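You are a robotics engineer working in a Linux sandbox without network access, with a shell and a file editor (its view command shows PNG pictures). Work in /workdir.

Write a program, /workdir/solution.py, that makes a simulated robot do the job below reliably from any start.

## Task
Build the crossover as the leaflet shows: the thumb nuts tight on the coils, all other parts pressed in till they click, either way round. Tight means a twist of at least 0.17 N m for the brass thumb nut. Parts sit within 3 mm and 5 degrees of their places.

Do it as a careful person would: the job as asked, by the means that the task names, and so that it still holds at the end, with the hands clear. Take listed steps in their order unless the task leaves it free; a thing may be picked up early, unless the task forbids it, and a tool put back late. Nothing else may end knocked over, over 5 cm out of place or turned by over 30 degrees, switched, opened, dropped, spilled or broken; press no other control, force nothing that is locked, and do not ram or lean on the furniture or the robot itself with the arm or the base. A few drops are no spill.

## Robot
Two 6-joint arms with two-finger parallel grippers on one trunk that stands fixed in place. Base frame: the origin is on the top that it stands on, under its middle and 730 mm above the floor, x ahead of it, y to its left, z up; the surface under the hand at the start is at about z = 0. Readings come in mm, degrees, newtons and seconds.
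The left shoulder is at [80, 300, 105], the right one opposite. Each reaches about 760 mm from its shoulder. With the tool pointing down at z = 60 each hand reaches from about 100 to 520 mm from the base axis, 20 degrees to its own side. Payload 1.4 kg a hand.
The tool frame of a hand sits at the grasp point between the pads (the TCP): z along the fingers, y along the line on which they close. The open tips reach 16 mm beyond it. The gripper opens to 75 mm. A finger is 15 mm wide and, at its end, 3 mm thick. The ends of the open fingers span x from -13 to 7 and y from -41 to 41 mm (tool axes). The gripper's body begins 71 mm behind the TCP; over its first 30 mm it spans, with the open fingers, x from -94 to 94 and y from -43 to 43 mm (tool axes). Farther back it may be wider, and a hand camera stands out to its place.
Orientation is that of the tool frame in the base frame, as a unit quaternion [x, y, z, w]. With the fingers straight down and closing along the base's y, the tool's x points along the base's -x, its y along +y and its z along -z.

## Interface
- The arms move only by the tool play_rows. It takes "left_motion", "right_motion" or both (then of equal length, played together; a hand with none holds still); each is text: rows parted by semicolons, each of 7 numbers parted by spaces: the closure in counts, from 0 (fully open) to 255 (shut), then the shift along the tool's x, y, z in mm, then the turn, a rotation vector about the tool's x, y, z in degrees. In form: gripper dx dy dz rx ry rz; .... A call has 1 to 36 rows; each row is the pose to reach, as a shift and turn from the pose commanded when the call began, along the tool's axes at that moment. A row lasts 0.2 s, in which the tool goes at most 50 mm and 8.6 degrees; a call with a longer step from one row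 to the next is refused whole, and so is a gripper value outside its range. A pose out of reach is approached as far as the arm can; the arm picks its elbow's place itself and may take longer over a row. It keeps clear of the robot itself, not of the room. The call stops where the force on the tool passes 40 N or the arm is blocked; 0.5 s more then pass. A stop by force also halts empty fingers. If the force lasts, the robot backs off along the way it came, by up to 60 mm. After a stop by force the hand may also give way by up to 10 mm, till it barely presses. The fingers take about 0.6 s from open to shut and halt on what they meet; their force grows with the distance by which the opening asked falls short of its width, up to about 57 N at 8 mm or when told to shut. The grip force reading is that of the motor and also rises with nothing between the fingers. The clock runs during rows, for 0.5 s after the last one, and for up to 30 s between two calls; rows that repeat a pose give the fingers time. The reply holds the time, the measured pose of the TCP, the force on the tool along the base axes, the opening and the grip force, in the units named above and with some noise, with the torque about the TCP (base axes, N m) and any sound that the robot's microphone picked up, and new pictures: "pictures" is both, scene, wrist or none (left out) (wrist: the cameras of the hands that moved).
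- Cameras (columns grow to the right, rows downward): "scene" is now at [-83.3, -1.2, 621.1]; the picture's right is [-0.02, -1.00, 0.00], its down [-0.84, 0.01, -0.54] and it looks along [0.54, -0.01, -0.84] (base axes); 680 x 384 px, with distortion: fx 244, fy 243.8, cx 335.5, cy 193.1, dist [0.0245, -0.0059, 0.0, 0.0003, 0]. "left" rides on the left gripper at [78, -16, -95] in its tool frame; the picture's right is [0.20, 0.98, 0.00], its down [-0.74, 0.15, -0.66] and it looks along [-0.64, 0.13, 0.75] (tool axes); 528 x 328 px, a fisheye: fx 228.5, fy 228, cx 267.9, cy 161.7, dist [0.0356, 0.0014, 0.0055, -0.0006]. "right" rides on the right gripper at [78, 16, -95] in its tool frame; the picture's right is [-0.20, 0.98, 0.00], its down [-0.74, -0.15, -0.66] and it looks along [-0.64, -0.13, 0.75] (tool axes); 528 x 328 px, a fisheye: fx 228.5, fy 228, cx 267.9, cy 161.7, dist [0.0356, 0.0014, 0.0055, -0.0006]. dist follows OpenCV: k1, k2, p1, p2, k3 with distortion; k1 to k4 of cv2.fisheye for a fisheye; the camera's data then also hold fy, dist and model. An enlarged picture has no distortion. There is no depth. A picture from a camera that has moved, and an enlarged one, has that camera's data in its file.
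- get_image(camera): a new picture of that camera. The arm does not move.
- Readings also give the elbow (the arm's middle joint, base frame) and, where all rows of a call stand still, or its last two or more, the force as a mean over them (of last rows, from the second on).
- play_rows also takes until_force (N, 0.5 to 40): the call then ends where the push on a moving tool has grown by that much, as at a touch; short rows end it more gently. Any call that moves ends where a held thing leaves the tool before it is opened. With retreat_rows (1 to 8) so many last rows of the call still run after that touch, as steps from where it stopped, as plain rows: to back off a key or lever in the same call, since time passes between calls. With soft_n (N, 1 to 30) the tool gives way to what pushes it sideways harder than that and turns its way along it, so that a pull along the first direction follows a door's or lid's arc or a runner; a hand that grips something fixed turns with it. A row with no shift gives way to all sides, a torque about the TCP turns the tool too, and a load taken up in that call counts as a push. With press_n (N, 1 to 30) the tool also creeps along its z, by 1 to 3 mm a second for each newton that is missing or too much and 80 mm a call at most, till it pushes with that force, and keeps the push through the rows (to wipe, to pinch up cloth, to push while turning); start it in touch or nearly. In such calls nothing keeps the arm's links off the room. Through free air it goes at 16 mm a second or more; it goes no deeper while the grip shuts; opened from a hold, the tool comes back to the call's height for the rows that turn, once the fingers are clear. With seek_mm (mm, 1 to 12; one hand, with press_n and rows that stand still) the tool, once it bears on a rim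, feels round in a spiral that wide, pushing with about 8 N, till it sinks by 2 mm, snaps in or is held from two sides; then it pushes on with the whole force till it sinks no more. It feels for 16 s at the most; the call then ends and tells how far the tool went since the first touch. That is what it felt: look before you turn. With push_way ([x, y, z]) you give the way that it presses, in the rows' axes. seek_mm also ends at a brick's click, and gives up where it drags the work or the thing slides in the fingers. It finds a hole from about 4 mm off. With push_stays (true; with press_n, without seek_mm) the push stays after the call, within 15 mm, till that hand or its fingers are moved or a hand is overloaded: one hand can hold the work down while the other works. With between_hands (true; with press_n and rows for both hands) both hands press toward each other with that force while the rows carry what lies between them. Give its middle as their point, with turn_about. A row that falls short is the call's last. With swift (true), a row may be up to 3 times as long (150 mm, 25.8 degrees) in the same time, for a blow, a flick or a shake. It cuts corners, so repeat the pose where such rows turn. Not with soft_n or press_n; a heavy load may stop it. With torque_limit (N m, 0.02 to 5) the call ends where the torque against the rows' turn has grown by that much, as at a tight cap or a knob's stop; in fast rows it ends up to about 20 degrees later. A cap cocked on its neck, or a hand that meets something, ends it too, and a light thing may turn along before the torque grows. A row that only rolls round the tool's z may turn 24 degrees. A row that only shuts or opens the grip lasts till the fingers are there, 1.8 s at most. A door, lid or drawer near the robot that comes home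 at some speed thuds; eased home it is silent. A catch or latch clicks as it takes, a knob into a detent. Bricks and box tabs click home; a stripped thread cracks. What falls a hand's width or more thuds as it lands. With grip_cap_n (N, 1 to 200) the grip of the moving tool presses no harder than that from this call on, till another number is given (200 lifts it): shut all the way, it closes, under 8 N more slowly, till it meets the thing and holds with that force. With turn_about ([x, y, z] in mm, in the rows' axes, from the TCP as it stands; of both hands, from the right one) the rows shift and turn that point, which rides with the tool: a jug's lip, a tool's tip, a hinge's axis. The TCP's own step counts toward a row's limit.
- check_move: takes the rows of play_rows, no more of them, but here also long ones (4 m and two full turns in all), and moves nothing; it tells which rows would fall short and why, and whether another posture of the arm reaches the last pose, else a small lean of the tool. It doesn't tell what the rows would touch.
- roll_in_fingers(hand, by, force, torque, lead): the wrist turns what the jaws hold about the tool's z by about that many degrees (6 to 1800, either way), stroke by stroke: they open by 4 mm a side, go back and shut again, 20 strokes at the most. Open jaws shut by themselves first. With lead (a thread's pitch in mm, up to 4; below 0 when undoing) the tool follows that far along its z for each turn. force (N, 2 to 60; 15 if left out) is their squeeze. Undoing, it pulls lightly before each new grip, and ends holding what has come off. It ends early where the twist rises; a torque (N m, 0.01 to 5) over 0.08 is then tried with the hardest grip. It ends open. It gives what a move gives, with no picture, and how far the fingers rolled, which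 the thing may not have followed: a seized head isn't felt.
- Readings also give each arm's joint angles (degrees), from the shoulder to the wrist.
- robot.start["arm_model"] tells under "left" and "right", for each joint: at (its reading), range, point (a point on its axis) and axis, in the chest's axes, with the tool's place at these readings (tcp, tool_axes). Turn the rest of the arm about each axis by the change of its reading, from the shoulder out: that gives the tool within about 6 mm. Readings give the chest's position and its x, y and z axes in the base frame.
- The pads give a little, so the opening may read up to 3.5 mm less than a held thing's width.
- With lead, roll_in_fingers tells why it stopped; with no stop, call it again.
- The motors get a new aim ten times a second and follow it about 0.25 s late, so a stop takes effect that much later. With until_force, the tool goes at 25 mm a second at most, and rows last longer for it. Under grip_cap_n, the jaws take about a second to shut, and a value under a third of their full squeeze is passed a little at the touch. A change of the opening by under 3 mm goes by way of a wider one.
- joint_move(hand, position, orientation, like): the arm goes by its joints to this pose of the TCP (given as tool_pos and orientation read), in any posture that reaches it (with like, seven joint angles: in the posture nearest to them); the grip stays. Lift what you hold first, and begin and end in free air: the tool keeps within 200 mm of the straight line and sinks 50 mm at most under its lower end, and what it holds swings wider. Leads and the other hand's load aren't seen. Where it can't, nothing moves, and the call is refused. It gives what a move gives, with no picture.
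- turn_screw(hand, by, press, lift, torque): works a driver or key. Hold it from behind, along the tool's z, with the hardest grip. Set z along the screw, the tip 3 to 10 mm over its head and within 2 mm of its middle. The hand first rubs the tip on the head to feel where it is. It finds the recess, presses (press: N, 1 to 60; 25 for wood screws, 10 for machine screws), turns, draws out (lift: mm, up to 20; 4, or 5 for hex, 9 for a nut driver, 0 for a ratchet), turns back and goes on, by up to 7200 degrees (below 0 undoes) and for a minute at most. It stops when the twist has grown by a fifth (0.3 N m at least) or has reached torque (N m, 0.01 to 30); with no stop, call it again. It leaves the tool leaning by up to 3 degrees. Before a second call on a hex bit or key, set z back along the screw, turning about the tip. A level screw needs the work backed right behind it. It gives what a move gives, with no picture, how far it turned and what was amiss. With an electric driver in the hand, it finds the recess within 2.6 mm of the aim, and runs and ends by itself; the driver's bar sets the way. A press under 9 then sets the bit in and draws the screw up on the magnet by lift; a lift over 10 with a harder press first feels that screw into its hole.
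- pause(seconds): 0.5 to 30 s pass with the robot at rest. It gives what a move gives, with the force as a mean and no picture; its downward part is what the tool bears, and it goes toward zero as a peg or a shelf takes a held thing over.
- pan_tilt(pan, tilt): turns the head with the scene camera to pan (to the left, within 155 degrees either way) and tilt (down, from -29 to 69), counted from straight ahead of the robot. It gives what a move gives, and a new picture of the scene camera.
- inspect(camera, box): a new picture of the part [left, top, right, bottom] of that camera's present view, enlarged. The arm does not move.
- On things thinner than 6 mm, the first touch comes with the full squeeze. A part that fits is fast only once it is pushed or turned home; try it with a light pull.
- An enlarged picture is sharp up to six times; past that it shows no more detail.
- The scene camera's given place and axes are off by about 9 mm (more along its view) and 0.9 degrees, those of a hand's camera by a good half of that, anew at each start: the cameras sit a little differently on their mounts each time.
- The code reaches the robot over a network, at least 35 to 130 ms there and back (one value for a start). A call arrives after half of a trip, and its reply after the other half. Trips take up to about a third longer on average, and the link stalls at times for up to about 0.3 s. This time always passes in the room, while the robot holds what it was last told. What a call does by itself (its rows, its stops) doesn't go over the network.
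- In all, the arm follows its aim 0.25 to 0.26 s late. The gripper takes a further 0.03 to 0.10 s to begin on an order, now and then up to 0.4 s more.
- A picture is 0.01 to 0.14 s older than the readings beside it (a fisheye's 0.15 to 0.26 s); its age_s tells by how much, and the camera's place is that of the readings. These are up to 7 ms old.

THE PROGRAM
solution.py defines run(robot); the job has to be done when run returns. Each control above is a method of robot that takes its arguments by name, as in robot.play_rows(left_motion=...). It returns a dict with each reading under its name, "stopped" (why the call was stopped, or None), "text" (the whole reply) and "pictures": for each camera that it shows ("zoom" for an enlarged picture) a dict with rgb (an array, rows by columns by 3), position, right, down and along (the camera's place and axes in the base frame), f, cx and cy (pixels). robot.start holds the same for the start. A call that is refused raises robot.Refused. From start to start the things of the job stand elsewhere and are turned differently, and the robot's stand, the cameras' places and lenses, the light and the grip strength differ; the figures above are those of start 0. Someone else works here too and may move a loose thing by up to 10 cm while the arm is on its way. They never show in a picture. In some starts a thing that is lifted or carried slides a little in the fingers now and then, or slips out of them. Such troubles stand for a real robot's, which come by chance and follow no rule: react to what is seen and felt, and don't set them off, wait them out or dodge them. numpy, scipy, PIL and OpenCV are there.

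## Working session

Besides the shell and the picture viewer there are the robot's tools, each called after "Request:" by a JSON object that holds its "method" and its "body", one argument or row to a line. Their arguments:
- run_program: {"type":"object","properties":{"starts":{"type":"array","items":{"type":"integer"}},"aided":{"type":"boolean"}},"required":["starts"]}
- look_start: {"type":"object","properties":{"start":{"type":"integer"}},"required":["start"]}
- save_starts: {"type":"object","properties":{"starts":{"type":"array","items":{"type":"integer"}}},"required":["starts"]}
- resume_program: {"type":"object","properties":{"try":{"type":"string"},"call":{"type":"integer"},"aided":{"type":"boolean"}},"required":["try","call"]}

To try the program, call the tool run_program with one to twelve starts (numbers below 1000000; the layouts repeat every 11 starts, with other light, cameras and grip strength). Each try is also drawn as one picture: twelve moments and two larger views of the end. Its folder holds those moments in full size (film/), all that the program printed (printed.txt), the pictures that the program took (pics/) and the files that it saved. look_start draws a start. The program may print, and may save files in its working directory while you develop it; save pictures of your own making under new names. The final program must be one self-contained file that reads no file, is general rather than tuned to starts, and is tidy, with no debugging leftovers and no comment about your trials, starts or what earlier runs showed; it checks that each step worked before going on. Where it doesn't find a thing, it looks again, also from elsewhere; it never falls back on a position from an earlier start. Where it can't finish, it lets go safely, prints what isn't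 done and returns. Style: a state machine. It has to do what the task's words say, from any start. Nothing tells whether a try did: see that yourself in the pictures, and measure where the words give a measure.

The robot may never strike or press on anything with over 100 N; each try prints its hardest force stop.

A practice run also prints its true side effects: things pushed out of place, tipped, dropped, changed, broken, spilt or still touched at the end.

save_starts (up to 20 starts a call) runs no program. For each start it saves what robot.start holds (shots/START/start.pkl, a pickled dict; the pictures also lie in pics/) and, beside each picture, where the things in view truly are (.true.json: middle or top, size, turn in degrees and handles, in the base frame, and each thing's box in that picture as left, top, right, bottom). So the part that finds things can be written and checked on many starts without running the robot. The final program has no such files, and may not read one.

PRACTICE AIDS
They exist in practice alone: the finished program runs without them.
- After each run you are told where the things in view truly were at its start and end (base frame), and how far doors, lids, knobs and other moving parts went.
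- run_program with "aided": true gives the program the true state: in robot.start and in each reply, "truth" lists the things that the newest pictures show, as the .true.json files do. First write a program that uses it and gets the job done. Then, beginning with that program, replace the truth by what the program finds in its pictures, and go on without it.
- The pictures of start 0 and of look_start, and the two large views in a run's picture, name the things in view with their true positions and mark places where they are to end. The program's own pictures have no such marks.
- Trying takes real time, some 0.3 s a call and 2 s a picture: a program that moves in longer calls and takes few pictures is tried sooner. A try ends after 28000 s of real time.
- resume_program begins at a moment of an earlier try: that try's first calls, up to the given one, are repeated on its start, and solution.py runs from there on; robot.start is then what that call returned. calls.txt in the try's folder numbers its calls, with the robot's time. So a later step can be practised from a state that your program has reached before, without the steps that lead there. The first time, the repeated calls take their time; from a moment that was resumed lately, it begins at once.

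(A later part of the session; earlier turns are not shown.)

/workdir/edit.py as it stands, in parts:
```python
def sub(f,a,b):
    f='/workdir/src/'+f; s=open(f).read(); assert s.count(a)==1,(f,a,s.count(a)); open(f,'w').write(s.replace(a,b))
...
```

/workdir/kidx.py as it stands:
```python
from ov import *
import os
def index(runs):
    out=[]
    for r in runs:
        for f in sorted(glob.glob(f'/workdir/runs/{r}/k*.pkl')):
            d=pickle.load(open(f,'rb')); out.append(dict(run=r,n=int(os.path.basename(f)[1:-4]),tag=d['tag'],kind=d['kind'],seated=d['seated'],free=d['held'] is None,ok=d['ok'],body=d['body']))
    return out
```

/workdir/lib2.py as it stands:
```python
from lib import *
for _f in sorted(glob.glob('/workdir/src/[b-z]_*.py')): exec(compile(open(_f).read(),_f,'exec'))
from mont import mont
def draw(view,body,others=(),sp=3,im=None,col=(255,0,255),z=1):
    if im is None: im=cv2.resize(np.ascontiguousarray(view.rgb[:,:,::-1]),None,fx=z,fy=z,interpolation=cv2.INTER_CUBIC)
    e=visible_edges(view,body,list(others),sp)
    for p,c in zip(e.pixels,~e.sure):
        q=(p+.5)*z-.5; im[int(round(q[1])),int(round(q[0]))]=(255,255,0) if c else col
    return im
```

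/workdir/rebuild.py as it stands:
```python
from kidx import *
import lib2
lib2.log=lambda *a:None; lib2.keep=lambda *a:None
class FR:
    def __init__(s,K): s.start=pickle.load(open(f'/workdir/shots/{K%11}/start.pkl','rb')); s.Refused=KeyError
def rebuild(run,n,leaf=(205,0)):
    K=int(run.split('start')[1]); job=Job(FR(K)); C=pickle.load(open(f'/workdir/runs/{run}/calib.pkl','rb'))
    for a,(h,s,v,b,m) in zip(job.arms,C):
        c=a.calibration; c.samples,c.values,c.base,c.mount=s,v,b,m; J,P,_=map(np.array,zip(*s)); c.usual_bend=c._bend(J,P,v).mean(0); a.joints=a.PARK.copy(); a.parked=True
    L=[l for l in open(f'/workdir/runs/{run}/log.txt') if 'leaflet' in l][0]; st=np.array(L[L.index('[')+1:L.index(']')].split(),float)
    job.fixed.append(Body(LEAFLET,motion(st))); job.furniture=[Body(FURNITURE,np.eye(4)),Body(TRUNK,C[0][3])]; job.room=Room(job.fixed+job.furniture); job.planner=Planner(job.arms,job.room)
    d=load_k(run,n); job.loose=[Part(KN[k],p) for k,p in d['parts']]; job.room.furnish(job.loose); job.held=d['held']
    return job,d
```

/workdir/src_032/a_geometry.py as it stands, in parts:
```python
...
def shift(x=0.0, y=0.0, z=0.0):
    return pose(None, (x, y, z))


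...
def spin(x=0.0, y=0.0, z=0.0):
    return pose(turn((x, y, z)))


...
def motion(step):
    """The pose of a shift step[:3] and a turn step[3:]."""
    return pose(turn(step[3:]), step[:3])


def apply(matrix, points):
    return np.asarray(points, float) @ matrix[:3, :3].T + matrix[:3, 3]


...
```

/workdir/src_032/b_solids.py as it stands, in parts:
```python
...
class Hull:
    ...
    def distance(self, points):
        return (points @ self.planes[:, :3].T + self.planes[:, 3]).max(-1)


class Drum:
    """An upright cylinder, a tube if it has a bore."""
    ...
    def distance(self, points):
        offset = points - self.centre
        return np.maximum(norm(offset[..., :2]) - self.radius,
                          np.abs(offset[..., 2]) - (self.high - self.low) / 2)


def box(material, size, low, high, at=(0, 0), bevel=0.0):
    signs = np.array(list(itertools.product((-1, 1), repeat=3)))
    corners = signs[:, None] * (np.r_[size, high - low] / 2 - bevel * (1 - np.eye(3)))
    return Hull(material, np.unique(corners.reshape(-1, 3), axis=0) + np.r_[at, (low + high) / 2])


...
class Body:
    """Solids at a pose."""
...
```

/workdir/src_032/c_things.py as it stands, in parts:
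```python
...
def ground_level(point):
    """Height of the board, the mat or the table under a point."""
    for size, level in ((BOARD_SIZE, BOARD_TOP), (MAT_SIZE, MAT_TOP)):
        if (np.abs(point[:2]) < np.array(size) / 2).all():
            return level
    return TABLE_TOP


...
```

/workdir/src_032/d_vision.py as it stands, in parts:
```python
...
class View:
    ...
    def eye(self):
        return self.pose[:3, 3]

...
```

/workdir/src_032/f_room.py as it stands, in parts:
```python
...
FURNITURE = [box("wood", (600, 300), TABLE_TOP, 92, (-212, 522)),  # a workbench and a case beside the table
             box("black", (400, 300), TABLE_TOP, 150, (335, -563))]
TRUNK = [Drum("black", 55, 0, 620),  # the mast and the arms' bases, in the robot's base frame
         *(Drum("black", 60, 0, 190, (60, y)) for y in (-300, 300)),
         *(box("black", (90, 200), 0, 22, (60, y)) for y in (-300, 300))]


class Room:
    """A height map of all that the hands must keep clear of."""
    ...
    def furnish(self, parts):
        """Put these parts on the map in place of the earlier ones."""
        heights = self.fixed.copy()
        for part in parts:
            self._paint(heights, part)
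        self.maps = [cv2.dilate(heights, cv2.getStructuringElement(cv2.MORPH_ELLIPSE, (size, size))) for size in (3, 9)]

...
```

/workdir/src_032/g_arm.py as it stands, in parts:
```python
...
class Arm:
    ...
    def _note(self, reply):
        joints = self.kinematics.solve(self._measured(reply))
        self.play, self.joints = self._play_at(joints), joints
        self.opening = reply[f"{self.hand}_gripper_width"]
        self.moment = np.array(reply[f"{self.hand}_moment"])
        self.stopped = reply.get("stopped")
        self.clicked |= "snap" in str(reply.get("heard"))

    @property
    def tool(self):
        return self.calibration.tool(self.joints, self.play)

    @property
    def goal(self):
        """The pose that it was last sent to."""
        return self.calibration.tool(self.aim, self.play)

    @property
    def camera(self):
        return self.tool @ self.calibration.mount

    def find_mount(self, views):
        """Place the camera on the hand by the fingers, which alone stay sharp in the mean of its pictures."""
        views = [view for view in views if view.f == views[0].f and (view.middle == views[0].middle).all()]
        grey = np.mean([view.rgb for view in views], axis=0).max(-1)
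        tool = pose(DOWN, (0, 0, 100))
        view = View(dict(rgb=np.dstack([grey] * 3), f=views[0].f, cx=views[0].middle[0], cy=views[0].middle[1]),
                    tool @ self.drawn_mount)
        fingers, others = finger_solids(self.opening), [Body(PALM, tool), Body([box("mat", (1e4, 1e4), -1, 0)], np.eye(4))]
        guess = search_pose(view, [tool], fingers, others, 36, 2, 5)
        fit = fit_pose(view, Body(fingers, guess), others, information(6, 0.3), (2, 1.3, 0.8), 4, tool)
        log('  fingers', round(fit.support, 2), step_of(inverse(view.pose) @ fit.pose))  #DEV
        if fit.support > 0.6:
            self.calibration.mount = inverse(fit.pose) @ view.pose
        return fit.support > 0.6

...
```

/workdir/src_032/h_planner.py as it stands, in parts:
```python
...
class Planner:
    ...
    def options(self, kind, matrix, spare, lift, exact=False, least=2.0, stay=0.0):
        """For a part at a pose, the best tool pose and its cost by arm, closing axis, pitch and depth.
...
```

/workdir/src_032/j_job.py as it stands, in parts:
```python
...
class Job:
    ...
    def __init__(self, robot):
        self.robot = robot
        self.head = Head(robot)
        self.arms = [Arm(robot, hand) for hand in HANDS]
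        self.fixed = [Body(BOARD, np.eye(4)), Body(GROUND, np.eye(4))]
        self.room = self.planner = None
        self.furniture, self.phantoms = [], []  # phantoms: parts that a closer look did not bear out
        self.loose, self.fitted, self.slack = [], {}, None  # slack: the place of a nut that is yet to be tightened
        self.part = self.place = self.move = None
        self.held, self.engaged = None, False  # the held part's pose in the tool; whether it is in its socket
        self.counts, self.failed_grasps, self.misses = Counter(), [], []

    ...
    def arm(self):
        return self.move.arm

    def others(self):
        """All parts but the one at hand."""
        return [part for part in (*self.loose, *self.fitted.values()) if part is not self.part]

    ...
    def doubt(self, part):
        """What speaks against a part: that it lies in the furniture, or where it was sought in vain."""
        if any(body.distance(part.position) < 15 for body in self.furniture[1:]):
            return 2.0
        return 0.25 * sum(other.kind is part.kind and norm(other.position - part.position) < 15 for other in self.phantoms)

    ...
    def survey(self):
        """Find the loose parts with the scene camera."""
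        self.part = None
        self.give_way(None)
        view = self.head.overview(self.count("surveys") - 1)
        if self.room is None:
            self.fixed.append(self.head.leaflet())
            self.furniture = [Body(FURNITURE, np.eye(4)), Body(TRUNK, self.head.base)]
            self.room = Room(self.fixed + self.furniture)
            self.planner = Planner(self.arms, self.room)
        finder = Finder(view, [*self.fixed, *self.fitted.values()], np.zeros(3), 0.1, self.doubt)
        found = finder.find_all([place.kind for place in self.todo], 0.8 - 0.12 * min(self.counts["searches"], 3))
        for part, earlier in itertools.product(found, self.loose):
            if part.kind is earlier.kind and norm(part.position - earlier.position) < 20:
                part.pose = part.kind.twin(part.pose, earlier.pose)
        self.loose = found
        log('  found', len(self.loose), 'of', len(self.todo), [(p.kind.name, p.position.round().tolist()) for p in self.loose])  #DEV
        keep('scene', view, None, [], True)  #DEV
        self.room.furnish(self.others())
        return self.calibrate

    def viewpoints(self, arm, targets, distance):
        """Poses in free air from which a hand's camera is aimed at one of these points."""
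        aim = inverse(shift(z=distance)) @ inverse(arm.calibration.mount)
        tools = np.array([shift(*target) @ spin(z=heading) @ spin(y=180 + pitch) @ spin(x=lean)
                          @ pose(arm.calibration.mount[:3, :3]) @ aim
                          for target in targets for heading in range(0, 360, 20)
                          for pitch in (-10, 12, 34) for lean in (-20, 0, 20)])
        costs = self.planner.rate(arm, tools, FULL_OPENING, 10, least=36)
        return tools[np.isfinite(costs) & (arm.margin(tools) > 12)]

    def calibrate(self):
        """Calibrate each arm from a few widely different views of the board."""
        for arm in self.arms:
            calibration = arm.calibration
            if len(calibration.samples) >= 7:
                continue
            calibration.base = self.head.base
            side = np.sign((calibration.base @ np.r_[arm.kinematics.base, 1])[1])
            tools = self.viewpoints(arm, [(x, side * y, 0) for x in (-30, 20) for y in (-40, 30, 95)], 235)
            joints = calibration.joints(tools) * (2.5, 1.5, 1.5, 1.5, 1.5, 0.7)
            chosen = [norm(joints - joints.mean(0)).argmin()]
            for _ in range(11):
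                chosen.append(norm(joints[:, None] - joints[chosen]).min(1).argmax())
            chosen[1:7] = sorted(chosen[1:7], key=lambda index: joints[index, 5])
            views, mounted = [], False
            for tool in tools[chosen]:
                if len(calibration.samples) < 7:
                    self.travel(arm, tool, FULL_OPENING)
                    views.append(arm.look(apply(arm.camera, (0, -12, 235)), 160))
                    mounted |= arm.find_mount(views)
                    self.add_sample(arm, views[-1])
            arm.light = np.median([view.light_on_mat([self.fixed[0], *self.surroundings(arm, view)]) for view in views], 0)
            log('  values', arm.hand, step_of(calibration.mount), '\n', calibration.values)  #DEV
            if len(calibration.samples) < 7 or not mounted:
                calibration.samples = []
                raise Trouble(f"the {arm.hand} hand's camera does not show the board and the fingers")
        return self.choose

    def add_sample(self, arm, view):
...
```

```bash
cd /workdir && cat > t.py <<'E'
from rebuild import *
for f in sorted(glob.glob('runs/0[23]*/calib.pkl'))[-22:]:
    C=pickle.load(open(f,'rb')); out=[]
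    for (h,s,v,b,m),y in zip(C,(300,-300)):
        out.append((apply(b@motion(v[4]),(60,y,0))-(60,y,0)).round())
    print(f[5:20],C[0][3][:3,3].round(),*out)
E
OMP_NUM_THREADS=1 python t.py; cat tplan.py; cat src/i_head.py
```

```text
025_start7/cali [-366.  -82.  -22.] [-347.  -64.  -23.] [-364.  -63.  -25.]
025_start8/cali [-366.  -55.  -22.] [-351.  -67.  -22.] [-365.  -65.  -22.]
029_start107/ca [0. 0. 0.] [-0.  0.  1.] [-0.  0.  1.]
029_start121/ca [0. 0. 0.] [-0.  0.  1.] [-0.  0.  1.]
029_start122/ca [0. 0. 0.] [-0.  0.  1.] [-0.  0.  1.]
029_start129/ca [0. 0. 0.] [-0.  0.  1.] [-0.  0.  1.]
029_start130/ca [0. 0. 0.] [-0.  0.  1.] [-0.  0.  1.]
029_start138/ca [0. 0. 0.] [-0.  0.  1.] [-0.  0.  1.]
029_start139/ca [0. 0. 0.] [-0.  0.  1.] [-0.  0.  1.]
029_start140/ca [0. 0. 0.] [-0.  0.  1.] [-0.  0.  1.]
029_start142/ca [0. 0. 0.] [-0.  0.  1.] [-0.  0.  1.]
029_start146/ca [0. 0. 0.] [-0.  0.  1.] [-0.  0.  1.]
029_start147/ca [0. 0. 0.] [-0.  0.  1.] [-0.  0.  1.]
029_start155/ca [0. 0. 0.] [-0.  0.  1.] [-0.  0.  1.]
031_start23/cal [-357.  -77.  -22.] [-358.  -63.  -23.] [-351.  -68.  -23.]
031_start34/cal [-357.  -63.  -22.] [-356.  -61.  -28.] [-351.  -68.  -23.]
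031_start45/cal [-346.  -51.  -22.] [-357.  -62.  -22.] [-350.  -67.  -25.]
031_start56/cal [-348.  -74.  -22.] [-357.  -63.  -29.] [-351.  -69.  -21.]
032_start155/ca [-368.  -51.  -22.] [-356.  -62.  -26.] [-351.  -68.  -24.]
032_start28/cal [-349.  -57.  -22.] [-363.  -66.  -25.] [-358.  -66.  -23.]
032_start29/cal [-355.  -71.  -22.] [-347.  -65.  -25.] [-363.  -64.  -24.]
032_start30/cal [-367.  -68.  -22.] [-351.  -67.  -24.] [-364.  -68.  -21.]
from pal import *
class R: pass
robot=R(); robot.start=pickle.load(open('runs/020_start15/log.pkl','rb'))[0][2]
arms=[Arm(robot,h) for h in HANDS]
for a in arms: a.calibration.base=shift(-357,-65,-23); a.parked=True; a.joints=a.PARK
rng=np.random.default_rng(int(os.environ.get('SEED',0)))
if 'SEED' in os.environ:
    for a in arms: a.calibration.values[0]=rng.normal(0,2,6)
for K in [int(a) for a in sys.argv[1:]] or list(M):
    d=M[K]; t0=time.time(); room=Room([Body(BOARD,np.eye(4)),Body(GROUND,np.eye(4)),Body(LEAFLET,d['leaflet'])]); print('== layout',K-11,'room',round(time.time()-t0,1))
    loose=[Part(next(k for k in KINDS if k.name==n),P) for n,P in d['parts']]; placed=[]; todo=list(PLACES); pl=Planner(arms,room); out=[]; t0=time.time()
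    while todo:
        kind=todo[0].kind; places=[p for p in todo if p.kind is kind]; best=None
        for part in [p for p in loose if p.kind is kind]:
            others=[p for p in loose+placed if p is not part]; room.furnish(others)
            m,place=pl.plan(part,places,others,0.3)
            if m and (best is None or m.cost<best[0].cost): best=(m,place,part)
        if best is None: out.append(f'FAIL {kind.name} '+str([p.position for p in loose if p.kind is kind])); todo.pop(0); continue
        m,place,part=best
        if m.cost>4.5 or not m.final: out.append(f"{kind.name} {part.position.round()} t{kind.tilt(part.pose):.0f} {m.arm.hand} w{m.width}+{m.opening-m.width} tilt{angle_between(m.tool[:3,2],-Z):.0f} cost {m.cost:.1f} -> {'goal' if m.final else ''} {m.target[:2,3].round()} t{kind.tilt(m.target):.0f}")
        if m.final and place.fixing=='thread' and K==11: room.furnish([p for p in loose+placed if p is not part]); a,T=pl.stroke(place,42); print(place.at,a.hand,len(T),angle_between(T[0][:3,2],-Z),a.calibration.joints(T[[0,len(T)//2,-1]]).round())
        if m.final: loose.remove(part); todo.remove(place); placed.append(Part(kind,place.pose))
        else:
            T=m.target; ax=np.abs(T[2,:3]).argmax(); T=pose(align(T[:3,ax]*np.sign(T[2,ax]),Z)@T[:3,:3],T[:3,3]); T[2,3]=MAT_TOP+kind.below(T); part.pose=T
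            if len(out)>30: break
    print('\n'.join('   '+o for o in out)); print('   time',round(time.time()-t0,1))


# ----------------------------------------------------------------------------
# The scene camera, which finds the board and gives the overview of the table.
# ----------------------------------------------------------------------------

class Head:
    GAZES = [(0, 48), (14, 52), (-14, 52)]

    def __init__(self, robot):
        self.robot = robot
        self.base = None  # the robot's base in the board's frame

    def overview(self, gaze):
        """A sharp picture of the whole table, with the camera placed by the board and the mat."""
        pan, tilt = self.GAZES[gaze % len(self.GAZES)]
        picture = self.robot.pan_tilt(pan=pan, tilt=tilt)["pictures"]["scene"]
        base = self._green_patch(View(picture, camera_pose(picture))) if self.base is None else self.base
        self.wide = View(picture, base @ camera_pose(picture))
        corners = self.wide.project(lattice((-245, -435, TABLE_TOP), (255, 395, 22), 1000))
        low, high = corners.min(0), corners.max(0)
        size = ((high - low)[1] / 2 + 4) * self.wide.size / self.wide.size[1]
        tiles = [self._enlarged((low + high) / 2 + (size - 4) * (column, row), size)
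                 for row in (-0.5, 0.5) for column in (-1, 0, 1)]
        view = View(mosaic(tiles), self.wide.pose)
        table = [Body(TABLE, np.eye(4))]
        guess = search_pose(view, [spin(z=angle) for angle in (-3, 0, 3)], BOARD, [Body(MAT, np.eye(4))], 66, 3, 14)
        fit = fit_pose(view, Body(BOARD + MAT, guess), table, information(20, 1.5), (3, 3, 2, 1), 9)
        log('  overview', round(fit.support, 2), step_of(fit.pose))  #DEV
        if fit.support < 0.55:
            raise Trouble("the board does not show in the scene picture")
        view.pose = inverse(fit.pose) @ view.pose
        if self.base is None:
            ray = View(picture, camera_pose(picture)).rays(self.wide.project(fit.pose[:3, 3]))
            middle = picture["position"] + ray * (-TABLE_TOP - picture["position"][2]) / ray[2]
            self.base = inverse(shift(*middle) @ spin(z=turn_vector(inverse(base) @ fit.pose)[2]))
        self.wide.pose = view.pose
        view.light = view.light_on_mat([Body(BOARD + GROUND, np.eye(4))])
        return view

    def _enlarged(self, middle, size):
        middle = np.clip(middle, size / 2, self.wide.size - size / 2)
        box = [int(edge) for edge in (*(middle - size / 2), *(middle + size / 2))]
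        return self.robot.inspect(camera="scene", box=box)["pictures"]["zoom"]

    @staticmethod
    def _green_patch(view):
        """The base's pose as judged from the largest patch of the board's green."""
        green = likelihoods(view.colours.reshape(-1, 3)).argmax(1)
        green = np.isin(green, [MATERIALS.index(name) for name in ("board", "trace", "green")]).reshape(view.size[::-1])
        rays = view.rays(pixel_grid((0, 0), view.size, 1))
        patches, count = ndimage.label(ndimage.binary_closing(green & (rays[..., 2] < -0.4)))
        if not count:
            raise Trouble("the board does not show in the scene picture")
        rays = rays[patches == np.bincount(patches[patches > 0]).argmax()]
        points = view.eye + rays * (-TABLE_TOP - view.eye[2]) / rays[:, 2:]
        middle, sides, angle = cv2.minAreaRect(points[:, :2].astype(np.float32))
        return inverse(shift(*middle, -TABLE_TOP) @ spin(z=wrap(angle + 90 * (sides[0] > sides[1]), 180)))

    def leaflet(self):
        """The leaflet, which stands behind the mat."""
        picture = self._enlarged(self.wide.project((283, -25, 107)), self.wide.f * self.wide.size / self.wide.size[0])
        view, ground = View(picture, self.wide.pose), [Body(GROUND, np.eye(4))]
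        guesses = [shift(205, y, TABLE_TOP) @ spin(z=angle) for y in (-45, 45) for angle in (-4, 0, 4)]
        guess = search_pose(view, guesses, LEAFLET, ground, 50, 2)
        guess = view.slide(guess, 0, TABLE_TOP)
        fit = fit_pose(view, Body(LEAFLET, guess), ground, information((30, 30, 0.1), (0.05, 0.05, 5)), (3, 3, 2, 1))
        log('  leaflet', round(fit.support, 2), step_of(fit.pose))  #DEV
        return Body(LEAFLET, fit.pose)
```

```bash
cd /workdir && cat > t.py <<'E'
from rebuild import *
s=pickle.load(open('/workdir/shots/6/start.pkl','rb')); p=s['pictures']['scene']
im=cv2.resize(p['rgb'][:,:,::-1],None,fx=4,fy=4,interpolation=cv2.INTER_CUBIC)
R=np.array([p['right'],p['down'],p['along']]); K=np.array([[p['f'],0,p['cx']],[0,p.get('fy',p['f']),p['cy']],[0,0,1]])
def pr(P):
    q=cv2.projectPoints((np.array(P,float)-p['position'])@R.T,np.zeros(3),np.zeros(3),K,np.array(p['dist'],float))[0][:,0]
    return (q+.5)*4
d=np.array([471,291.5])*4+2-pr([(140,-219,10)])[0]; d=np.array([283+1600,365+800])-pr([(140,-219,12)])[0]; print(d)
a=np.radians(np.arange(0,361,10))
for r,z,c in ((45,20,(0,255,0)),(60,105,(0,0,255)),(45,60,(255,255,0)),(60,150,(255,0,255))):
    cv2.polylines(im,[(pr(np.c_[60+r*np.cos(a),-300+r*np.sin(a),z+0*a])+d).astype(np.int32)],True,c,1)
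cv2.polylines(im,[(pr([(24,-400,20),(96,-400,20),(96,-200,20),(24,-200,20)])+d).astype(np.int32)],True,(0,255,255),1)
cv2.imwrite('v/m.png',im[1000:1536,1750:2500])
E
OMP_NUM_THREADS=1 python t.py
```

```text
[52.39 21.17]
```

View /workdir/v/m.png

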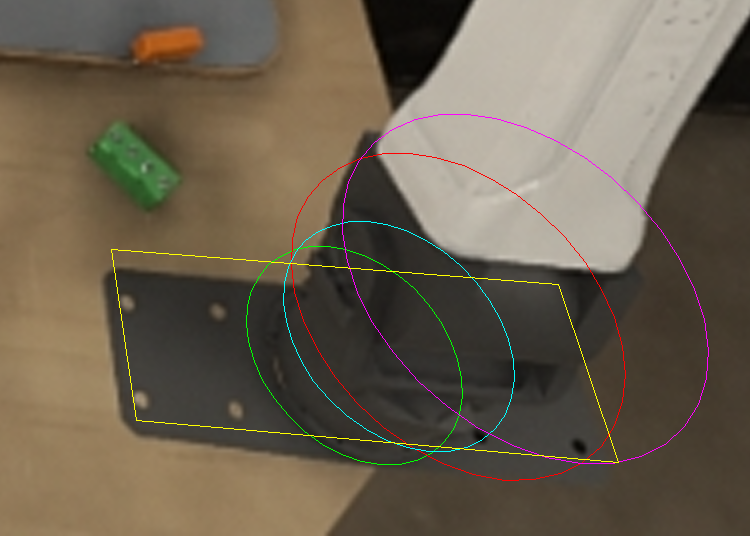

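```bash
cd /workdir && cat edit.py && python - <<'E'
from edit import *
sub('src/f_room.py','''TRUNK = [Drum("black", 55, 0, 620),  # the mast and the arms' bases, in the robot's base frame
         *(Drum("black", 60, 0, 190, (60, y)) for y in (-300, 300)),
         *(box("black", (90, 200), 0, 22, (60, y)) for y in (-300, 300))]
''','''MAST = [Drum("black", 55, 0, 620)]
PEDESTAL = [Drum("black", 54, 0, 160), box("black", (78, 204), 0, 20)]  # of an arm
''')
sub('src/g_arm.py','''    def find_mount(self, views):''','''    @property
    def pedestal(self):
        calibration = self.calibration
        return Body(PEDESTAL, calibration.base @ motion(calibration.values[4]) @ shift(*self.kinematics.base[:2]))

    def find_mount(self, views):''')
sub('src/j_job.py','''            self.furniture = [Body(FURNITURE, np.eye(4)), Body(TRUNK, self.head.base)]
            self.room = Room(self.fixed + self.furniture)
            self.planner = Planner(self.arms, self.room)
''','''            for arm in self.arms:
                arm.calibration.base = self.head.base
            self.map_room()
''')
sub('src/j_job.py','''    def viewpoints(self, arm, targets, distance):''','''    def map_room(self):
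        self.trunk = [Body(MAST, self.head.base), *(arm.pedestal for arm in self.arms)]
        self.room = Room([*self.fixed, *self.trunk, Body(FURNITURE, np.eye(4))])
        self.room.furnish(self.others())
        self.planner = Planner(self.arms, self.room)

    def viewpoints(self, arm, targets, distance):''')
sub('src/j_job.py','''            calibration.base = self.head.base
            side''','''            side''')
sub('src/j_job.py','''does not show the board and the fingers")
''','''does not show the board and the fingers")
            self.map_room()
''')
sub('src/j_job.py','self.furniture, self.phantoms = [], []','self.trunk, self.phantoms = [], []')
sub('src/j_job.py','''that it lies in the furniture, or''','''that it lies in the robot's trunk, or''')
sub('src/j_job.py','self.furniture[1:]','self.trunk')
sub('rebuild.py',"job.furniture=[Body(FURNITURE,np.eye(4)),Body(TRUNK,C[0][3])]; job.room=Room(job.fixed+job.furniture); job.planner=Planner(job.arms,job.room)","job.head.base=C[0][3]; job.map_room()")
E
grep -n "TRUNK\|furniture" *.py src/*.py | grep -v solution
cat > tmap.py <<'E'
from rebuild import *
job,d=rebuild(sys.argv[1],5); job.room.furnish([]); P=job.planner
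xs=np.arange(280,-300,-20); ys=np.arange(380,-421,-20)
for name in sys.argv[2:]:
    kind=KN[name]; print(name); t0=time.time()
    for x in xs:
        row=''
        for y in ys:
            g=ground_level(np.array([x,y,0.])); worst=0
            if min(b.distance(np.array([x,y,g+10.])) for b in job.trunk+job.fixed[2:])<kind.size[0]/2: row+='# '; continue
            for h in ((0,) if kind.round else (0,45,90,135)):
                M=shift(x,y,g+kind.size[2]/2)@spin(z=h); c=np.inf
                for spare,least,extra in P.SQUEEZES:
                    c=min(c,P.options(kind,M,spare,50,least=least)[1].min()+extra)
                    if c<20: break
                worst+=not np.isfinite(c)
            row+=('. ' if not worst else 'X ' if kind.round else f'{worst} ')
        print(f'{x:5d}',row)
    print(time.time()-t0)
E
OMP_NUM_THREADS=1 timeout 550 python tmap.py 032_start28 "terminal block" "thumb nut"
```

```text
def sub(f,a,b):
    f='/workdir/src/'+f; s=open(f).read(); assert s.count(a)==1,(f,a,s.count(a)); open(f,'w').write(s.replace(a,b))
def between(f,a,b,new):
    f='/workdir/src/'+f; s=open(f).read(); assert s.count(a)==1,(a,s.count(a)); i=s.index(a); j=s.index(b,i); open(f,'w').write(s[:i]+new+s[j:])
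e1.py:123:between('f_room.py','def furniture_solids','class Room','''FURNITURE = [box("wood", (600, 300), TABLE_TOP, 92, (-212, 522)),  # a workbench and a case beside the table
e1.py:125:TRUNK = [Drum("black", 55, 0, 620),  # the mast and the arms' bases, in the robot's base frame
e1.py:131:sub('f_room.py','''        for body in [*fixed, Body(furniture_solids(), np.eye(4))]:''','''        for body in fixed:''')
e2.py:9:        self.furniture, self.phantoms = [], []  # phantoms: parts that a closer look did not bear out
e2.py:36:        """What speaks against a part: that it lies in the furniture, or where it was sought in vain."""
e2.py:37:        if any(body.distance(part.position) < 15 for body in self.furniture[1:]):
e2.py:70:between(J,'''            self.room = Room(self.fixed)''','    def viewpoints','''            self.furniture = [Body(FURNITURE, np.eye(4)), Body(TRUNK, self.head.base)]
e2.py:71:            self.room = Room(self.fixed + self.furniture)
rebuild.py:11:    job.fixed.append(Body(LEAFLET,motion(st))); job.furniture=[Body(FURNITURE,np.eye(4)),Body(TRUNK,C[0][3])]; job.room=Room(job.fixed+job.furniture); job.planner=Planner(job.arms,job.room)
tdet2.py:17:    ALL.clear(); v,known,truth=scene(*c); t0=time.time(); F=Finder(v,known,np.zeros(3),0.1,lambda p:2.0*(Body(TRUNK,shift(-357,-65,-22.1)).distance(p.position)<15)); parts=F.find_all([p.kind for p in PLACES]); out=[]
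src/f_room.py:49:TRUNK = [Drum("black", 55, 0, 620),  # the mast and the arms' bases, in the robot's base frame
src/j_job.py:23:        self.furniture, self.phantoms = [], []  # phantoms: parts that a closer look did not bear out
src/j_job.py:107:        """What speaks against a part: that it lies in the furniture, or where it was sought in vain."""
src/j_job.py:108:        if any(body.distance(part.position) < 15 for body in self.furniture[1:]):
src/j_job.py:188:            self.furniture = [Body(FURNITURE, np.eye(4)), Body(TRUNK, self.head.base)]
src/j_job.py:189:            self.room = Room(self.fixed + self.furniture)
terminal blockTraceback (most recent call last):
  File "<stdin>", line 2, in <module>
  File "/workdir/edit.py", line 2, in sub
    f='/workdir/src/'+f; s=open(f).read(); assert s.count(a)==1,(f,a,s.count(a)); open(f,'w').write(s.replace(a,b))
                           ~~~~^^^
FileNotFoundError: [Errno 2] No such file or directory: '/workdir/src/src/f_room.py'
Traceback (most recent call last):
  File "/workdir/tmap.py", line 10, in <module>
    if min(b.distance(np.array([x,y,g+10.])) for b in job.trunk+job.fixed[2:])<kind.size[0]/2: row+='# '; continue
                                                      ^^^^^^^^^
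AttributeError: 'Job' object has no attribute 'trunk'
```

```bash
cd /workdir && python - <<'E'
from edit import *
sub('f_room.py','''TRUNK = [Drum("black", 55, 0, 620),  # the mast and the arms' bases, in the robot's base frame
         *(Drum("black", 60, 0, 190, (60, y)) for y in (-300, 300)),
         *(box("black", (90, 200), 0, 22, (60, y)) for y in (-300, 300))]
''','''MAST = [Drum("black", 55, 0, 620)]
PEDESTAL = [Drum("black", 54, 0, 160), box("black", (78, 204), 0, 20)]  # of an arm
''')
sub('g_arm.py','''    def find_mount(self, views):''','''    @property
    def pedestal(self):
        calibration = self.calibration
        return Body(PEDESTAL, calibration.base @ motion(calibration.values[4]) @ shift(*self.kinematics.base[:2]))

    def find_mount(self, views):''')
J='j_job.py'
sub(J,'''            self.furniture = [Body(FURNITURE, np.eye(4)), Body(TRUNK, self.head.base)]
            self.room = Room(self.fixed + self.furniture)
            self.planner = Planner(self.arms, self.room)
''','''            for arm in self.arms:
                arm.calibration.base = self.head.base
            self.map_room()
''')
sub(J,'''    def viewpoints(self, arm, targets, distance):''','''    def map_room(self):
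        self.trunk = [Body(MAST, self.head.base), *(arm.pedestal for arm in self.arms)]
        self.room = Room([*self.fixed, *self.trunk, Body(FURNITURE, np.eye(4))])
        self.room.furnish(self.others())
        self.planner = Planner(self.arms, self.room)

    def viewpoints(self, arm, targets, distance):''')
sub(J,'''            calibration.base = self.head.base
            side''','''            side''')
sub(J,'''does not show the board and the fingers")
''','''does not show the board and the fingers")
            self.map_room()
''')
sub(J,'self.furniture, self.phantoms = [], []','self.trunk, self.phantoms = [], []')
sub(J,'''that it lies in the furniture, or''','''that it lies in the robot's trunk, or''')
sub(J,'self.furniture[1:]','self.trunk')
sub('../rebuild.py',"job.furniture=[Body(FURNITURE,np.eye(4)),Body(TRUNK,C[0][3])]; job.room=Room(job.fixed+job.furniture); job.planner=Planner(job.arms,job.room)","job.head.base=C[0][3]; job.map_room()")
sub('../tdet2.py',"(Body(TRUNK,shift(-357,-65,-22.1)).distance(p.position)<15)","any(Body(s,shift(-357,-65,-22.1)@shift(x,y)).distance(p.position)<15 for s,x,y in ((MAST,0,0),(PEDESTAL,60,300),(PEDESTAL,60,-300)))")
E
OMP_NUM_THREADS=1 timeout 550 python tmap.py 032_start28 "terminal block" & OMP_NUM_THREADS=1 timeout 550 python tmap.py 032_start28 "thumb nut" > v/nutmap.txt; wait; cat v/nutmap.txt
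```

```text
terminal block
  280 2 2 2 2 2 4 # # # # # # # # # # # # # # # # # # # # # # # 4 4 2 2 2 2 2 2 2 4 4 4 
  260 . . . . 2 4 # # # # # # # # # # # # # # # # # # # # # # # 4 2 . . . 2 2 . . 4 4 4 
  240 2 . . . . 2 # # # # # # # # # # # # # # # # # # # # # # # 3 . . . . . . . . 4 4 4 
  220 2 . . . . . # # # # # # # # # # # # # # # # # # # # # # # 1 . . . . . . . . 4 4 4 
  200 2 . . . . . # # # # # # # # # # # # # # # # # # # # # # # . . . . . . . . . 4 4 4 
  180 . . . . . . # # # # # # # # # # # # # # # # # # # # # # # . . . . . . . . . 4 4 4 
  160 . . . . . . . . . . . . . . . . . . . . . . . . . . . . . . . . . . . . . . 4 4 4 
  140 1 . . . . . . . . . . . . . . . . . . . . . . . . . . . . . . . . . . . . . 4 4 4 
  120 2 2 . . . . . . . . . . . . . . . . . . . . . . . . . . . . . . . . . . . . 2 2 4 
  100 4 2 1 . . . . . . . . . . . . . . . . . . . . . . . . . . . . . . . . . . . . . . 
   80 4 2 1 . . . . . . . . . . . . . . . . . . . . . . . . . . . . . . . . . . . . . . 
   60 4 2 1 . . . . . . . . . . . . . . . . . . . . . . . . . . . . . . . . . . . . . . 
   40 4 2 . . . . . . . . . . . . . . . . . . . . . . . . . . . . . . . . . . . . . . . 
   20 4 2 . . . . . . . . . . . . . . . . . . . . . . . . . . . . . . . . . . . . . . . 
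    0 4 2 . . . . . . . . . 2 . . . . . . . . . . . . . . . 2 . . . . . . . . . . . . . 
  -20 4 2 . . . . . . . . . . . . . . . . . . . . . . . . . . . . . . . . . . . . . . . 
  -40 4 2 . . . . . . . . . . . . . . . . . . . . . . . . . . . . . . . . . . . . . . . 
  -60 4 2 . . . . . . . . . . . . . . . . . . . . . . . . . . . . . . . . . . . . . . . 
  -80 4 2 . . . . . . . . . . . . . . . . . . . . . . . . . . . . . . . . . . . . . . . 
 -100 4 2 . . . . . . . . . . . . . . . . . . . . . . . . . . . . . . . . . . . . . . . 
 -120 4 2 . . . . . . . . . . . . . . . . . . . . . . . . . . . . . . . . . . . . . . . 
 -140 4 2 . . . . . . . . . . . . . . . . . . . . . . . . . . . . . . . . . . . . . . . 
 -160 4 2 . . . . . . . . . . . . . . . . . . . . . . . . . . . . . . . . . . . . . . . 
 -180 4 2 . . . . . . . . . . . . . . . . . . . . . . . . . . . . . . . . . . . . . . . 
 -200 4 2 . . . . . . . . . . . . . . . . . . . . . . . . . . . . . . . . . . . . . . . 
 -220 4 2 . . . 2 4 2 2 2 . . . . . . . . . . . . . . . . . . . . . . . . . . . 1 1 . . 
 -240 4 4 2 . 2 4 # # # 3 . . . . . . . . . . . . . . . . . . . . . . . . . 3 # # # # 3 
 -260 4 4 # # # # # # # # # # # # . . . . . . . . . . . . . . . . . . # # # # # # # # # 
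 -280 4 4 # # # # # # # # # # # # . . . . . . . # # # . . . . . . . 1 # # # # # # # # # 
66.27498984336853
thumb nut
  280 . . . . . X X # # # # # # # # # # # # # # # # # # # # # # X X . . . . . . . . X X 
  260 . . . . . . X # # # # # # # # # # # # # # # # # # # # # # X . . . . . . . . . X X 
  240 . . . . . . X # # # # # # # # # # # # # # # # # # # # # # . . . . . . . . . . X X 
  220 . . . . . . X # # # # # # # # # # # # # # # # # # # # # # . . . . . . . . . . . X 
  200 . . . . . . # # # # # # # # # # # # # # # # # # # # # # # . . . . . . . . . . . X 
  180 . . . . . . . . . . . . . . . . . . . . . . . . . # # # # . . . . . . . . . . . X 
  160 . . . . . . . . . . . . . . . . . . . . . . . . . . . . . . . . . . . . . . . . X 
  140 . . . . . . . . . . . . . . . . . . . . . . . . . . . . . . . . . . . . . . . . X 
  120 . . . . . . . . . . . . . . . . . . . . . . . . . . . . . . . . . . . . . . . . X 
  100 X . . . . . . . . . . . . . . . . . . . . . . . . . . . . . . . . . . . . . . . . 
   80 X . . . . . . . . . . . . . . . . . . . . . . . . . . . . . . . . . . . . . . . . 
   60 X . . . . . . . . . . . . . . . . . . . . . . . . . . . . . . . . . . . . . . . . 
   40 X . . . . . . . . . . . . . . . . . . . . . . . . . . . . . . . . . . . . . . . . 
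   20 X . . . . . . . . . . . . . . . . . . . . . . . . . . . . . . . . . . . . . . . . 
    0 X . . . . . . . . . . . . . . . . . . . . . . . . . . . . . . . . . . . . . . . . 
  -20 X . . . . . . . . . . . . . . . . . . . . . . . . . . . . . . . . . . . . . . . . 
  -40 X . . . . . . . . . . . . . . . . . . . . . . . . . . . . . . . . . . . . . . . . 
  -60 X . . . . . . . . . . . . . . . . . . . . . . . . . . . . . . . . . . . . . . . . 
  -80 X . . . . . . . . . . . . . . . . . . . . . . . . . . . . . . . . . . . . . . . . 
 -100 X . . . . . . . . . . . . . . . . . . . . . . . . . . . . . . . . . . . . . . . . 
 -120 X . . . . . . . . . . . . . . . . . . . . . . . . . . . . . . . . . . . . . . . . 
 -140 X . . . . . . . . . . . . . . . . . . . . . . . . . . . . . . . . . . . . . . . . 
 -160 X . . . . . . . . . . . . . . . . . . . . . . . . . . . . . . . . . . . . . . . . 
 -180 X . . . . . . . . . . . . . . . . . . . . . . . . . . . . . . . . . . . . . . . . 
 -200 X . . . . . . . . . . . . . . . . . . . . . . . . . . . . . . . . . . . . . . . . 
 -220 X . . . . . . . . . . . . . . . . . . . . . . . . . . . . . . . . . . . . . . . . 
 -240 X X . . . X X # # X . . . . . . . . . . . . . . . . . . . . . . . . . . # # # X X 
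 -260 X X # # # # # # # # # # # . . . . . . . . . . . . . . . . . . . # # # # # # # # # 
 -280 X X # # # # # # # # # # # . . . . . . . . . . . . . . . . . . . # # # # # # # # # 
27.226499795913696
```

```bash
cd /workdir && sed -i "s/room=Room(\[Body(BOARD,np.eye(4)),Body(GROUND,np.eye(4)),Body(LEAFLET,d\['leaflet'\])\])/room=Room([Body(BOARD,np.eye(4)),Body(GROUND,np.eye(4)),Body(LEAFLET,d['leaflet']),Body(FURNITURE,np.eye(4)),Body(MAST,arms[0].calibration.base),*(a.pedestal for a in arms)])/" tplan.py && (OMP_NUM_THREADS=1 SEED=1 timeout 570 python tplan.py 11 12 13 14 15 16 > v/p1.txt 2>&1 & OMP_NUM_THREADS=1 SEED=2 timeout 570 python tplan.py 17 18 19 20 21 > v/p2.txt 2>&1; wait); cat v/p1.txt v/p2.txt | sed 's/  */ /g' | grep -v time
```

```text
== layout 0 room 0.7
(40, 85) left 32 0.0 [[ 18. 17. 93. 66. 88. 106.]
 [ 26. 32. 71. 75. 90. -7.]
 [ 32. 16. 94. 66. 91. -113.]]
(40, 8) left 30 7.500000000000012 [[ 32. 28. 77. 74. 96. 105.]
 [ 35. 33. 69. 68. 89. -5.]
 [ 38. 28. 77. 74. 84. -107.]]
(40, -60) left 20 15.000000000000018 [[ 42. 39. 61. 73. 103. 70.]
 [ 42. 35. 67. 61. 89. -5.]
 [ 42. 39. 61. 73. 76. -72.]]
 yellow capacitor [ 121. -163. 11.] t0 right w34+15.0 tilt7 cost 5.7 -> [-126. -55.] t0
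== layout 1 room 0.5
 medium coil [185. 254. -3.] t15 left w48+15.0 tilt15 cost 8.1 -> [-126. 20.] t8
 resistor [108. -81. -3.] t0 left w12+15.0 tilt22 cost 6.2 -> goal [ -40. -105.] t0
 blue capacitor [ 153. -392. -2.] t0 right w29.0+15.0 tilt45 cost 10.0 -> [-126. -130.] t0
 yellow capacitor [ -18. -341. 11.] t0 right w34+15.0 tilt0 cost 5.5 -> [-126. -55.] t0
== layout 2 room 0.7
 large coil [193. 276. -2.] t11 left w58+15.0 tilt19 cost 8.5 -> [-126. -55.] t7
 thumb nut [-117. 361. -2.] t0 left w25+15.0 tilt30 cost 9.1 -> [-126. -55.] t0
 fuse [115. -54. -0.] t0 left w10+15.0 tilt23 cost 4.9 -> goal [ 48. -112.] t0
 yellow capacitor [ 131. -181. 11.] t0 right w34+15.0 tilt8 cost 5.7 -> [-126. -55.] t0
== layout 3 room 0.8

== layout 4 room 0.7
 medium coil [176. 328. -1.] t21 left w48+15.0 tilt16 cost 9.7 -> [-126. 20.] t8
 thumb nut [-32. 366. -2.] t0 left w25+15.0 tilt38 cost 11.5 -> [-126. 20.] t0
 resistor [ 139. -336. -3.] t0 right w48+15.0 tilt7 cost 5.0 -> goal [ -40. -105.] t0
 fuse [ 124. -102. -0.] t0 right w10+15.0 tilt23 cost 4.8 -> goal [ 48. -112.] t0
 yellow capacitor [ 196. -343. 0.] t0 right w34+15.0 tilt30 cost 7.2 -> [-126. -55.] t0
== layout 5 room 0.7
 resistor [ 152. -146. -3.] t0 right w48+15.0 tilt23 cost 7.0 -> goal [ -40. -105.] t0
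 yellow capacitor [ -30. -259. 11.] t0 right w34+15.0 tilt0 cost 5.5 -> [-126. -55.] t0
== layout 6 room 0.8
 resistor [-177. -80. -6.] t23 right w12+15.0 tilt3 cost 4.7 -> goal [-40. -72.] t0
 resistor [ 191. -238. -14.] t0 right w48+15.0 tilt23 cost 7.8 -> goal [ -40. -105.] t0
 terminal block [ -61. -399. -14.] t90 right w36+15.0 tilt7 cost 22.2 -> [-126. -55.] t90
 terminal block [-126. -55. -3.] t90 left w36+15.0 tilt30 cost 14.8 -> [-126. 100.] t15
 yellow capacitor [ 86. -320. 11.] t0 right w34+15.0 tilt0 cost 5.5 -> [-126. -55.] t0
== layout 7 room 0.7
 thumb nut [208. 257. -13.] t180 left w25+15.0 tilt30 cost 26.7 -> [-126. 100.] t105
 thumb nut [-126. 100. 1.] t90 right w25+15.0 tilt38 cost 13.4 -> [-126. -131.] t7
 fuse [-183. -259. -17.] t90 right w22+9.0 tilt8 cost 28.1 -> [-126. -55.] t90
 fuse [-126. -55. -6.] t90 right w28+15.0 tilt30 cost 15.6 -> [-126. -210.] t15
 yellow capacitor [ 121. -131. 11.] t0 right w34+15.0 tilt15 cost 5.9 -> [-126. -55.] t0
== layout 8 room 0.7
 large coil [176. 288. 4.] t16 left w58+15.0 tilt14 cost 8.0 -> [-126. 20.] t7
 small coil [-77. 359. -0.] t0 left w38+15.0 tilt30 cost 9.0 -> [-40. 230.] t0
 thumb nut [ 81. 359. -2.] t0 left w25+15.0 tilt23 cost 5.7 -> goal [ 40. -60.] t0
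 resistor [ 211. -257. -14.] t0 right w48+15.0 tilt23 cost 7.0 -> goal [ -40. -105.] t0
 yellow capacitor [ 70. -394. 0.] t0 right w34+15.0 tilt0 cost 5.5 -> [-126. -55.] t0
== layout 9 room 0.7
 resistor [134. 32. -3.] t0 left w48+15.0 tilt15 cost 4.5 -> goal [ -40. -105.] t0
 terminal block [ 161. -323. -1.] t0 right w16+15.0 tilt15 cost 6.9 -> [-126. -55.] t0
 red capacitor [-193. -40. -10.] t90 left w24+15.0 tilt0 cost 17.8 -> [-126. 100.] t90
 red capacitor [-126. 100. 1.] t90 left w24+15.0 tilt45 cost 12.8 -> [-126. -55.] t15
 yellow capacitor [ 123. -391. 0.] t0 right w34+15.0 tilt0 cost 5.5 -> [-126. -55.] t0
== layout 10 room 0.5
 terminal block [-139. -400. -14.] t90 right w20+15.0 tilt0 cost 22.3 -> [-126. -55.] t90
 terminal block [-126. -55. -3.] t90 right w36+15.0 tilt30 cost 14.8 -> [-126. -210.] t15
 blue capacitor [ 185. -281. -7.] t90 right w29.0+15.0 tilt15 cost 19.4 -> [-126. -55.] t90
 blue capacitor [-126. -55. 4.] t90 left w29.0+15.0 tilt30 cost 12.8 -> [-126. 100.] t15
```

```bash
cd /workdir && awk '/plan resistor/{f=1} f' runs/032_start28/log.txt | grep -v -e travel -e register -e overview | sed 's/  */ /g' | cut -c1-190 | head -75
```

```text
 plan resistor [-177. -80. -5. -37. 0. 163.] right 12 27.0 [-178. -81. 13. -4. -3. 168.] cost 4.8 True [-40. -72. 8. 0. 0. 0.]
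 plan resistor [-219. 268. -14. 0. 0. 83.] None
[look] t=731 real=1576 call=376
 size cue resistor [ -5.17 2.7 -13.55]
 seen 0.82 0.96 [-3.3 0.49 -5.75] tilt 0.1
 plan resistor [-181. -79. -11. -0. -0. 170.] right 12 27.0 [-181. -80. 5. -0. -0. 170.] cost 1.9 True [ -40. -105. 8. 0. 0. 0.]
[grasp] t=747 real=1593 call=380
 near ['0.61/-17', '0.67/-4', '0.85/47'] moved [ 5.73 -0.33 -5.86] turned [-0.13 19.02 -0.13] TURNED #89
 held [-2.23 1.04 -0. ] [ -3.57 -18.68 0.05]
[carry] t=756 real=1606 call=385
 facing 1.9409118013088897
[align] t=762 real=1614 call=386
 near ['0.72/26', '0.72/26', '0.72/28'] moved [ 3.64 0.82 -5.47] turned [ 0.08 -1.02 0.01] #91
 held [0.02 0.12 0.14] [-0.01 -0.06 0.01]
 offset [1.33 1.41] height 21.8
 near ['0.75/28', '0.75/27', '0.66/2'] moved [ 3.87 0.75 -5.56] turned [ 0.4 10.84 2.01] #93
 held [ 0. 0.02 -0.02] [-0.01 -0.04 0. ]
 offset [-0.34 -1. ] height 12.0
[insert] t=764 real=1624 call=389
 entered -4.0 aim [0. 0.] offset [-0.76 -0.18] False
 near ['0.68/21', '0.69/21', '0.66/3'] moved [ 3.98 0.79 -5.69] turned [0.41 8.4 1.86] #95
 held [ 0.01 0.05 -0.05] [ 0. -0.04 -0. ]
 depth 3.4 3.4 offset [-0.02 -0.3 ]
[press] t=768 real=1634 call=391
 pressed 1.5 offset [-1.05 -0.78] False
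[release] t=772 real=1646 call=393
 near ['0.56/1', '0.56/1', '0.82/54'] moved [-0.39 -0.11 -0.07] turned [-0.43 7.73 0.59] TURNED #97
 home [-0.03 -0.18 -0.09 0.64 7.73 -0.39] False
[thumb] t=776 real=1654 call=396
 thumb 12 [-1.17 0.04 3.94] False
 thumb 24 [-3.48 -1.79 0.33] False
[choose] t=788 real=1675 call=404
 plan resistor [ -40. -105. 8. 180. 0. 0.] right 12 27.0 [ -47. -105. 21. -0. -30. 0.] cost 27.4 False [-126. -130. 14. -104. 60. 80.]
 plan resistor [-219. 268. -14. 0. 0. 83.] None
[look] t=788 real=1688 call=404
 size cue resistor [ 5.57 -0.58 -4.99]
 seen 0.9 0.95 [-7.45 2.01 6.2 ] tilt 8.0
 plan resistor [ -47. -103. 15. -179. 1. 13.] right 12 27.0 [ -53. -103. 25. -0. -30. -1.] cost 24.8 False [-126. -130. 14. -98. 56. 86.]
[grasp] t=800 real=1711 call=406
 near ['0.88/52', '0.87/50', '0.88/52'] moved [-1.21 0.17 3.37] turned [ 0.26 -0.38 -0.41] #99
 held [-1.99 0.75 0. ] [-0.03 -0.07 0.02]
[set_down] t=818 real=1735 call=414
 near ['0.88/49', '0.88/49', '0.75/22'] moved [-3.47 -0.44 5.14] turned [ 1.79 -11.3 0.77] #100
 held [ 0.09 0.14 -0.31] [0.02 0.05 0.02]
[choose] t=827 real=1754 call=420
 plan resistor [-126. -130. 13. -91. 52. 91.] left 12 27.0 [-130. -123. 27. -16. -27. -59.] cost 14.6 False [-126. 100. 3. 12. 12. -89.]
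 plan resistor [-219. 268. -14. 0. 0. 83.] None
[look] t=827 real=1767 call=420
 size cue resistor [-0.57 0.77 0.8 ]
 seen 0.86 0.97 [-0.27 0.19 0.52] tilt 90.0
 plan resistor [-126. -130. 13. -92. 52. 91.] left 12 27.0 [-130. -123. 27. -15. -27. -57.] cost 14.5 False [-126. 100. 3. 12. 12. -89.]
[grasp] t=847 real=1797 call=424
 near ['0.73/35', '0.74/35', '0.78/41'] moved [-1.02 -0.34 1.01] turned [ 1. 10.42 -0.58] TURNED #102
 held [ 1.56 -2.95 -0. ] [8.3 6.4 0.01]
[set_down] t=862 real=1819 call=431
 near ['0.78/26', '0.77/25', '0.86/57'] moved [-3.21 1.28 8.03] turned [ 0.01 -11. 0.69] TURNED #103
 held [-0.15 -1.09 0.74] [10.99 -0.59 -0.62]
[choose] t=872 real=1844 call=437
 plan resistor [-126. 100. -3. 0. 0. -90.] left 12 27.0 [-126. 100. 13. -0. 0. -90.] cost 1.6 True [-40. -72. 8. 0. 0. 0.]
 plan resistor [-219. 268. -14. 0. 0. 83.] None
[look] t=872 real=1849 call=437
 size cue resistor [ 0.07 -0.32 -0.67]
 seen 0.87 0.98 [-2.99 1.69 -0.23] tilt 0.1
 plan resistor [-129. 102. -3. 0. 0. -85.] left 12 27.0 [-129. 102. 13. 0. 0. -85.] cost 1.9 True [-40. -72. 8. 0. 0. 0.]
[grasp] t=882 real=1864 call=439
 near ['0.86/44', '0.86/44', '0.86/42'] moved [-0.68 -0.07 0.27] turned [ 0.6 0.55 -0.23] #105
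 held [-0.08 -0.5 -0. ] [0.03 0.04 0.03]
[carry] t=891 real=1881 call=444
 facing 0.8020404001197058
[align] t=894 real=1886 call=445
 near ['0.75/40', '0.75/40', '0.81/48'] moved [-0.12 0. 0.21] turned [ 1.08 0.69 -0.17] #107
 held [ 0.01 -0.02 -0.05] [-0.02 0.04 0.01]
 offset [ 1.02 -2.04] height 20.7
 near ['0.84/55', '0.84/55', '0.81/51'] moved [ 0.12 -0.13 -0.21] turned [ 1.07 0.62 -0.23] #109
 held [ 0.02 -0.09 0. ] [-0.06 0.04 0.02]
```

```bash
cd /workdir && cat crops.py; python crops.py 4 380 032_start28 88 88o 89 89o 91 91o 93 93o 95o 97 97o 98o
```

```text
from kidx import *
def crop(run,n,size=380,r=None,raw=True):
    d=load_k(run,n); k=KN[d['kind']]; b=d['B'].pose if d['B'] else None; v=d['view']
    if b is None: im=cv2.resize(np.ascontiguousarray(v.rgb[:,:,::-1]),(size,size))
    else:
        r=r or k.bound+4; z=size/(2*r*v.scale(b[:3,3])); im=cv2.resize(overlay(run,n,z,r,raw),(size,size))
    cv2.putText(im,run[-8:],(3,size-6),0,.5,(255,255,255),1); return im
if __name__=='__main__':
    cols=int(sys.argv[1]); size=int(sys.argv[2]); ims=[]
    for a in sys.argv[3:]:
        if 'start' in a: run=a
        else: ims.append(crop(run,int(a.rstrip('o')),size,raw=not a.endswith('o')))
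    mont(ims,cols,'/workdir/v/m.png')
```

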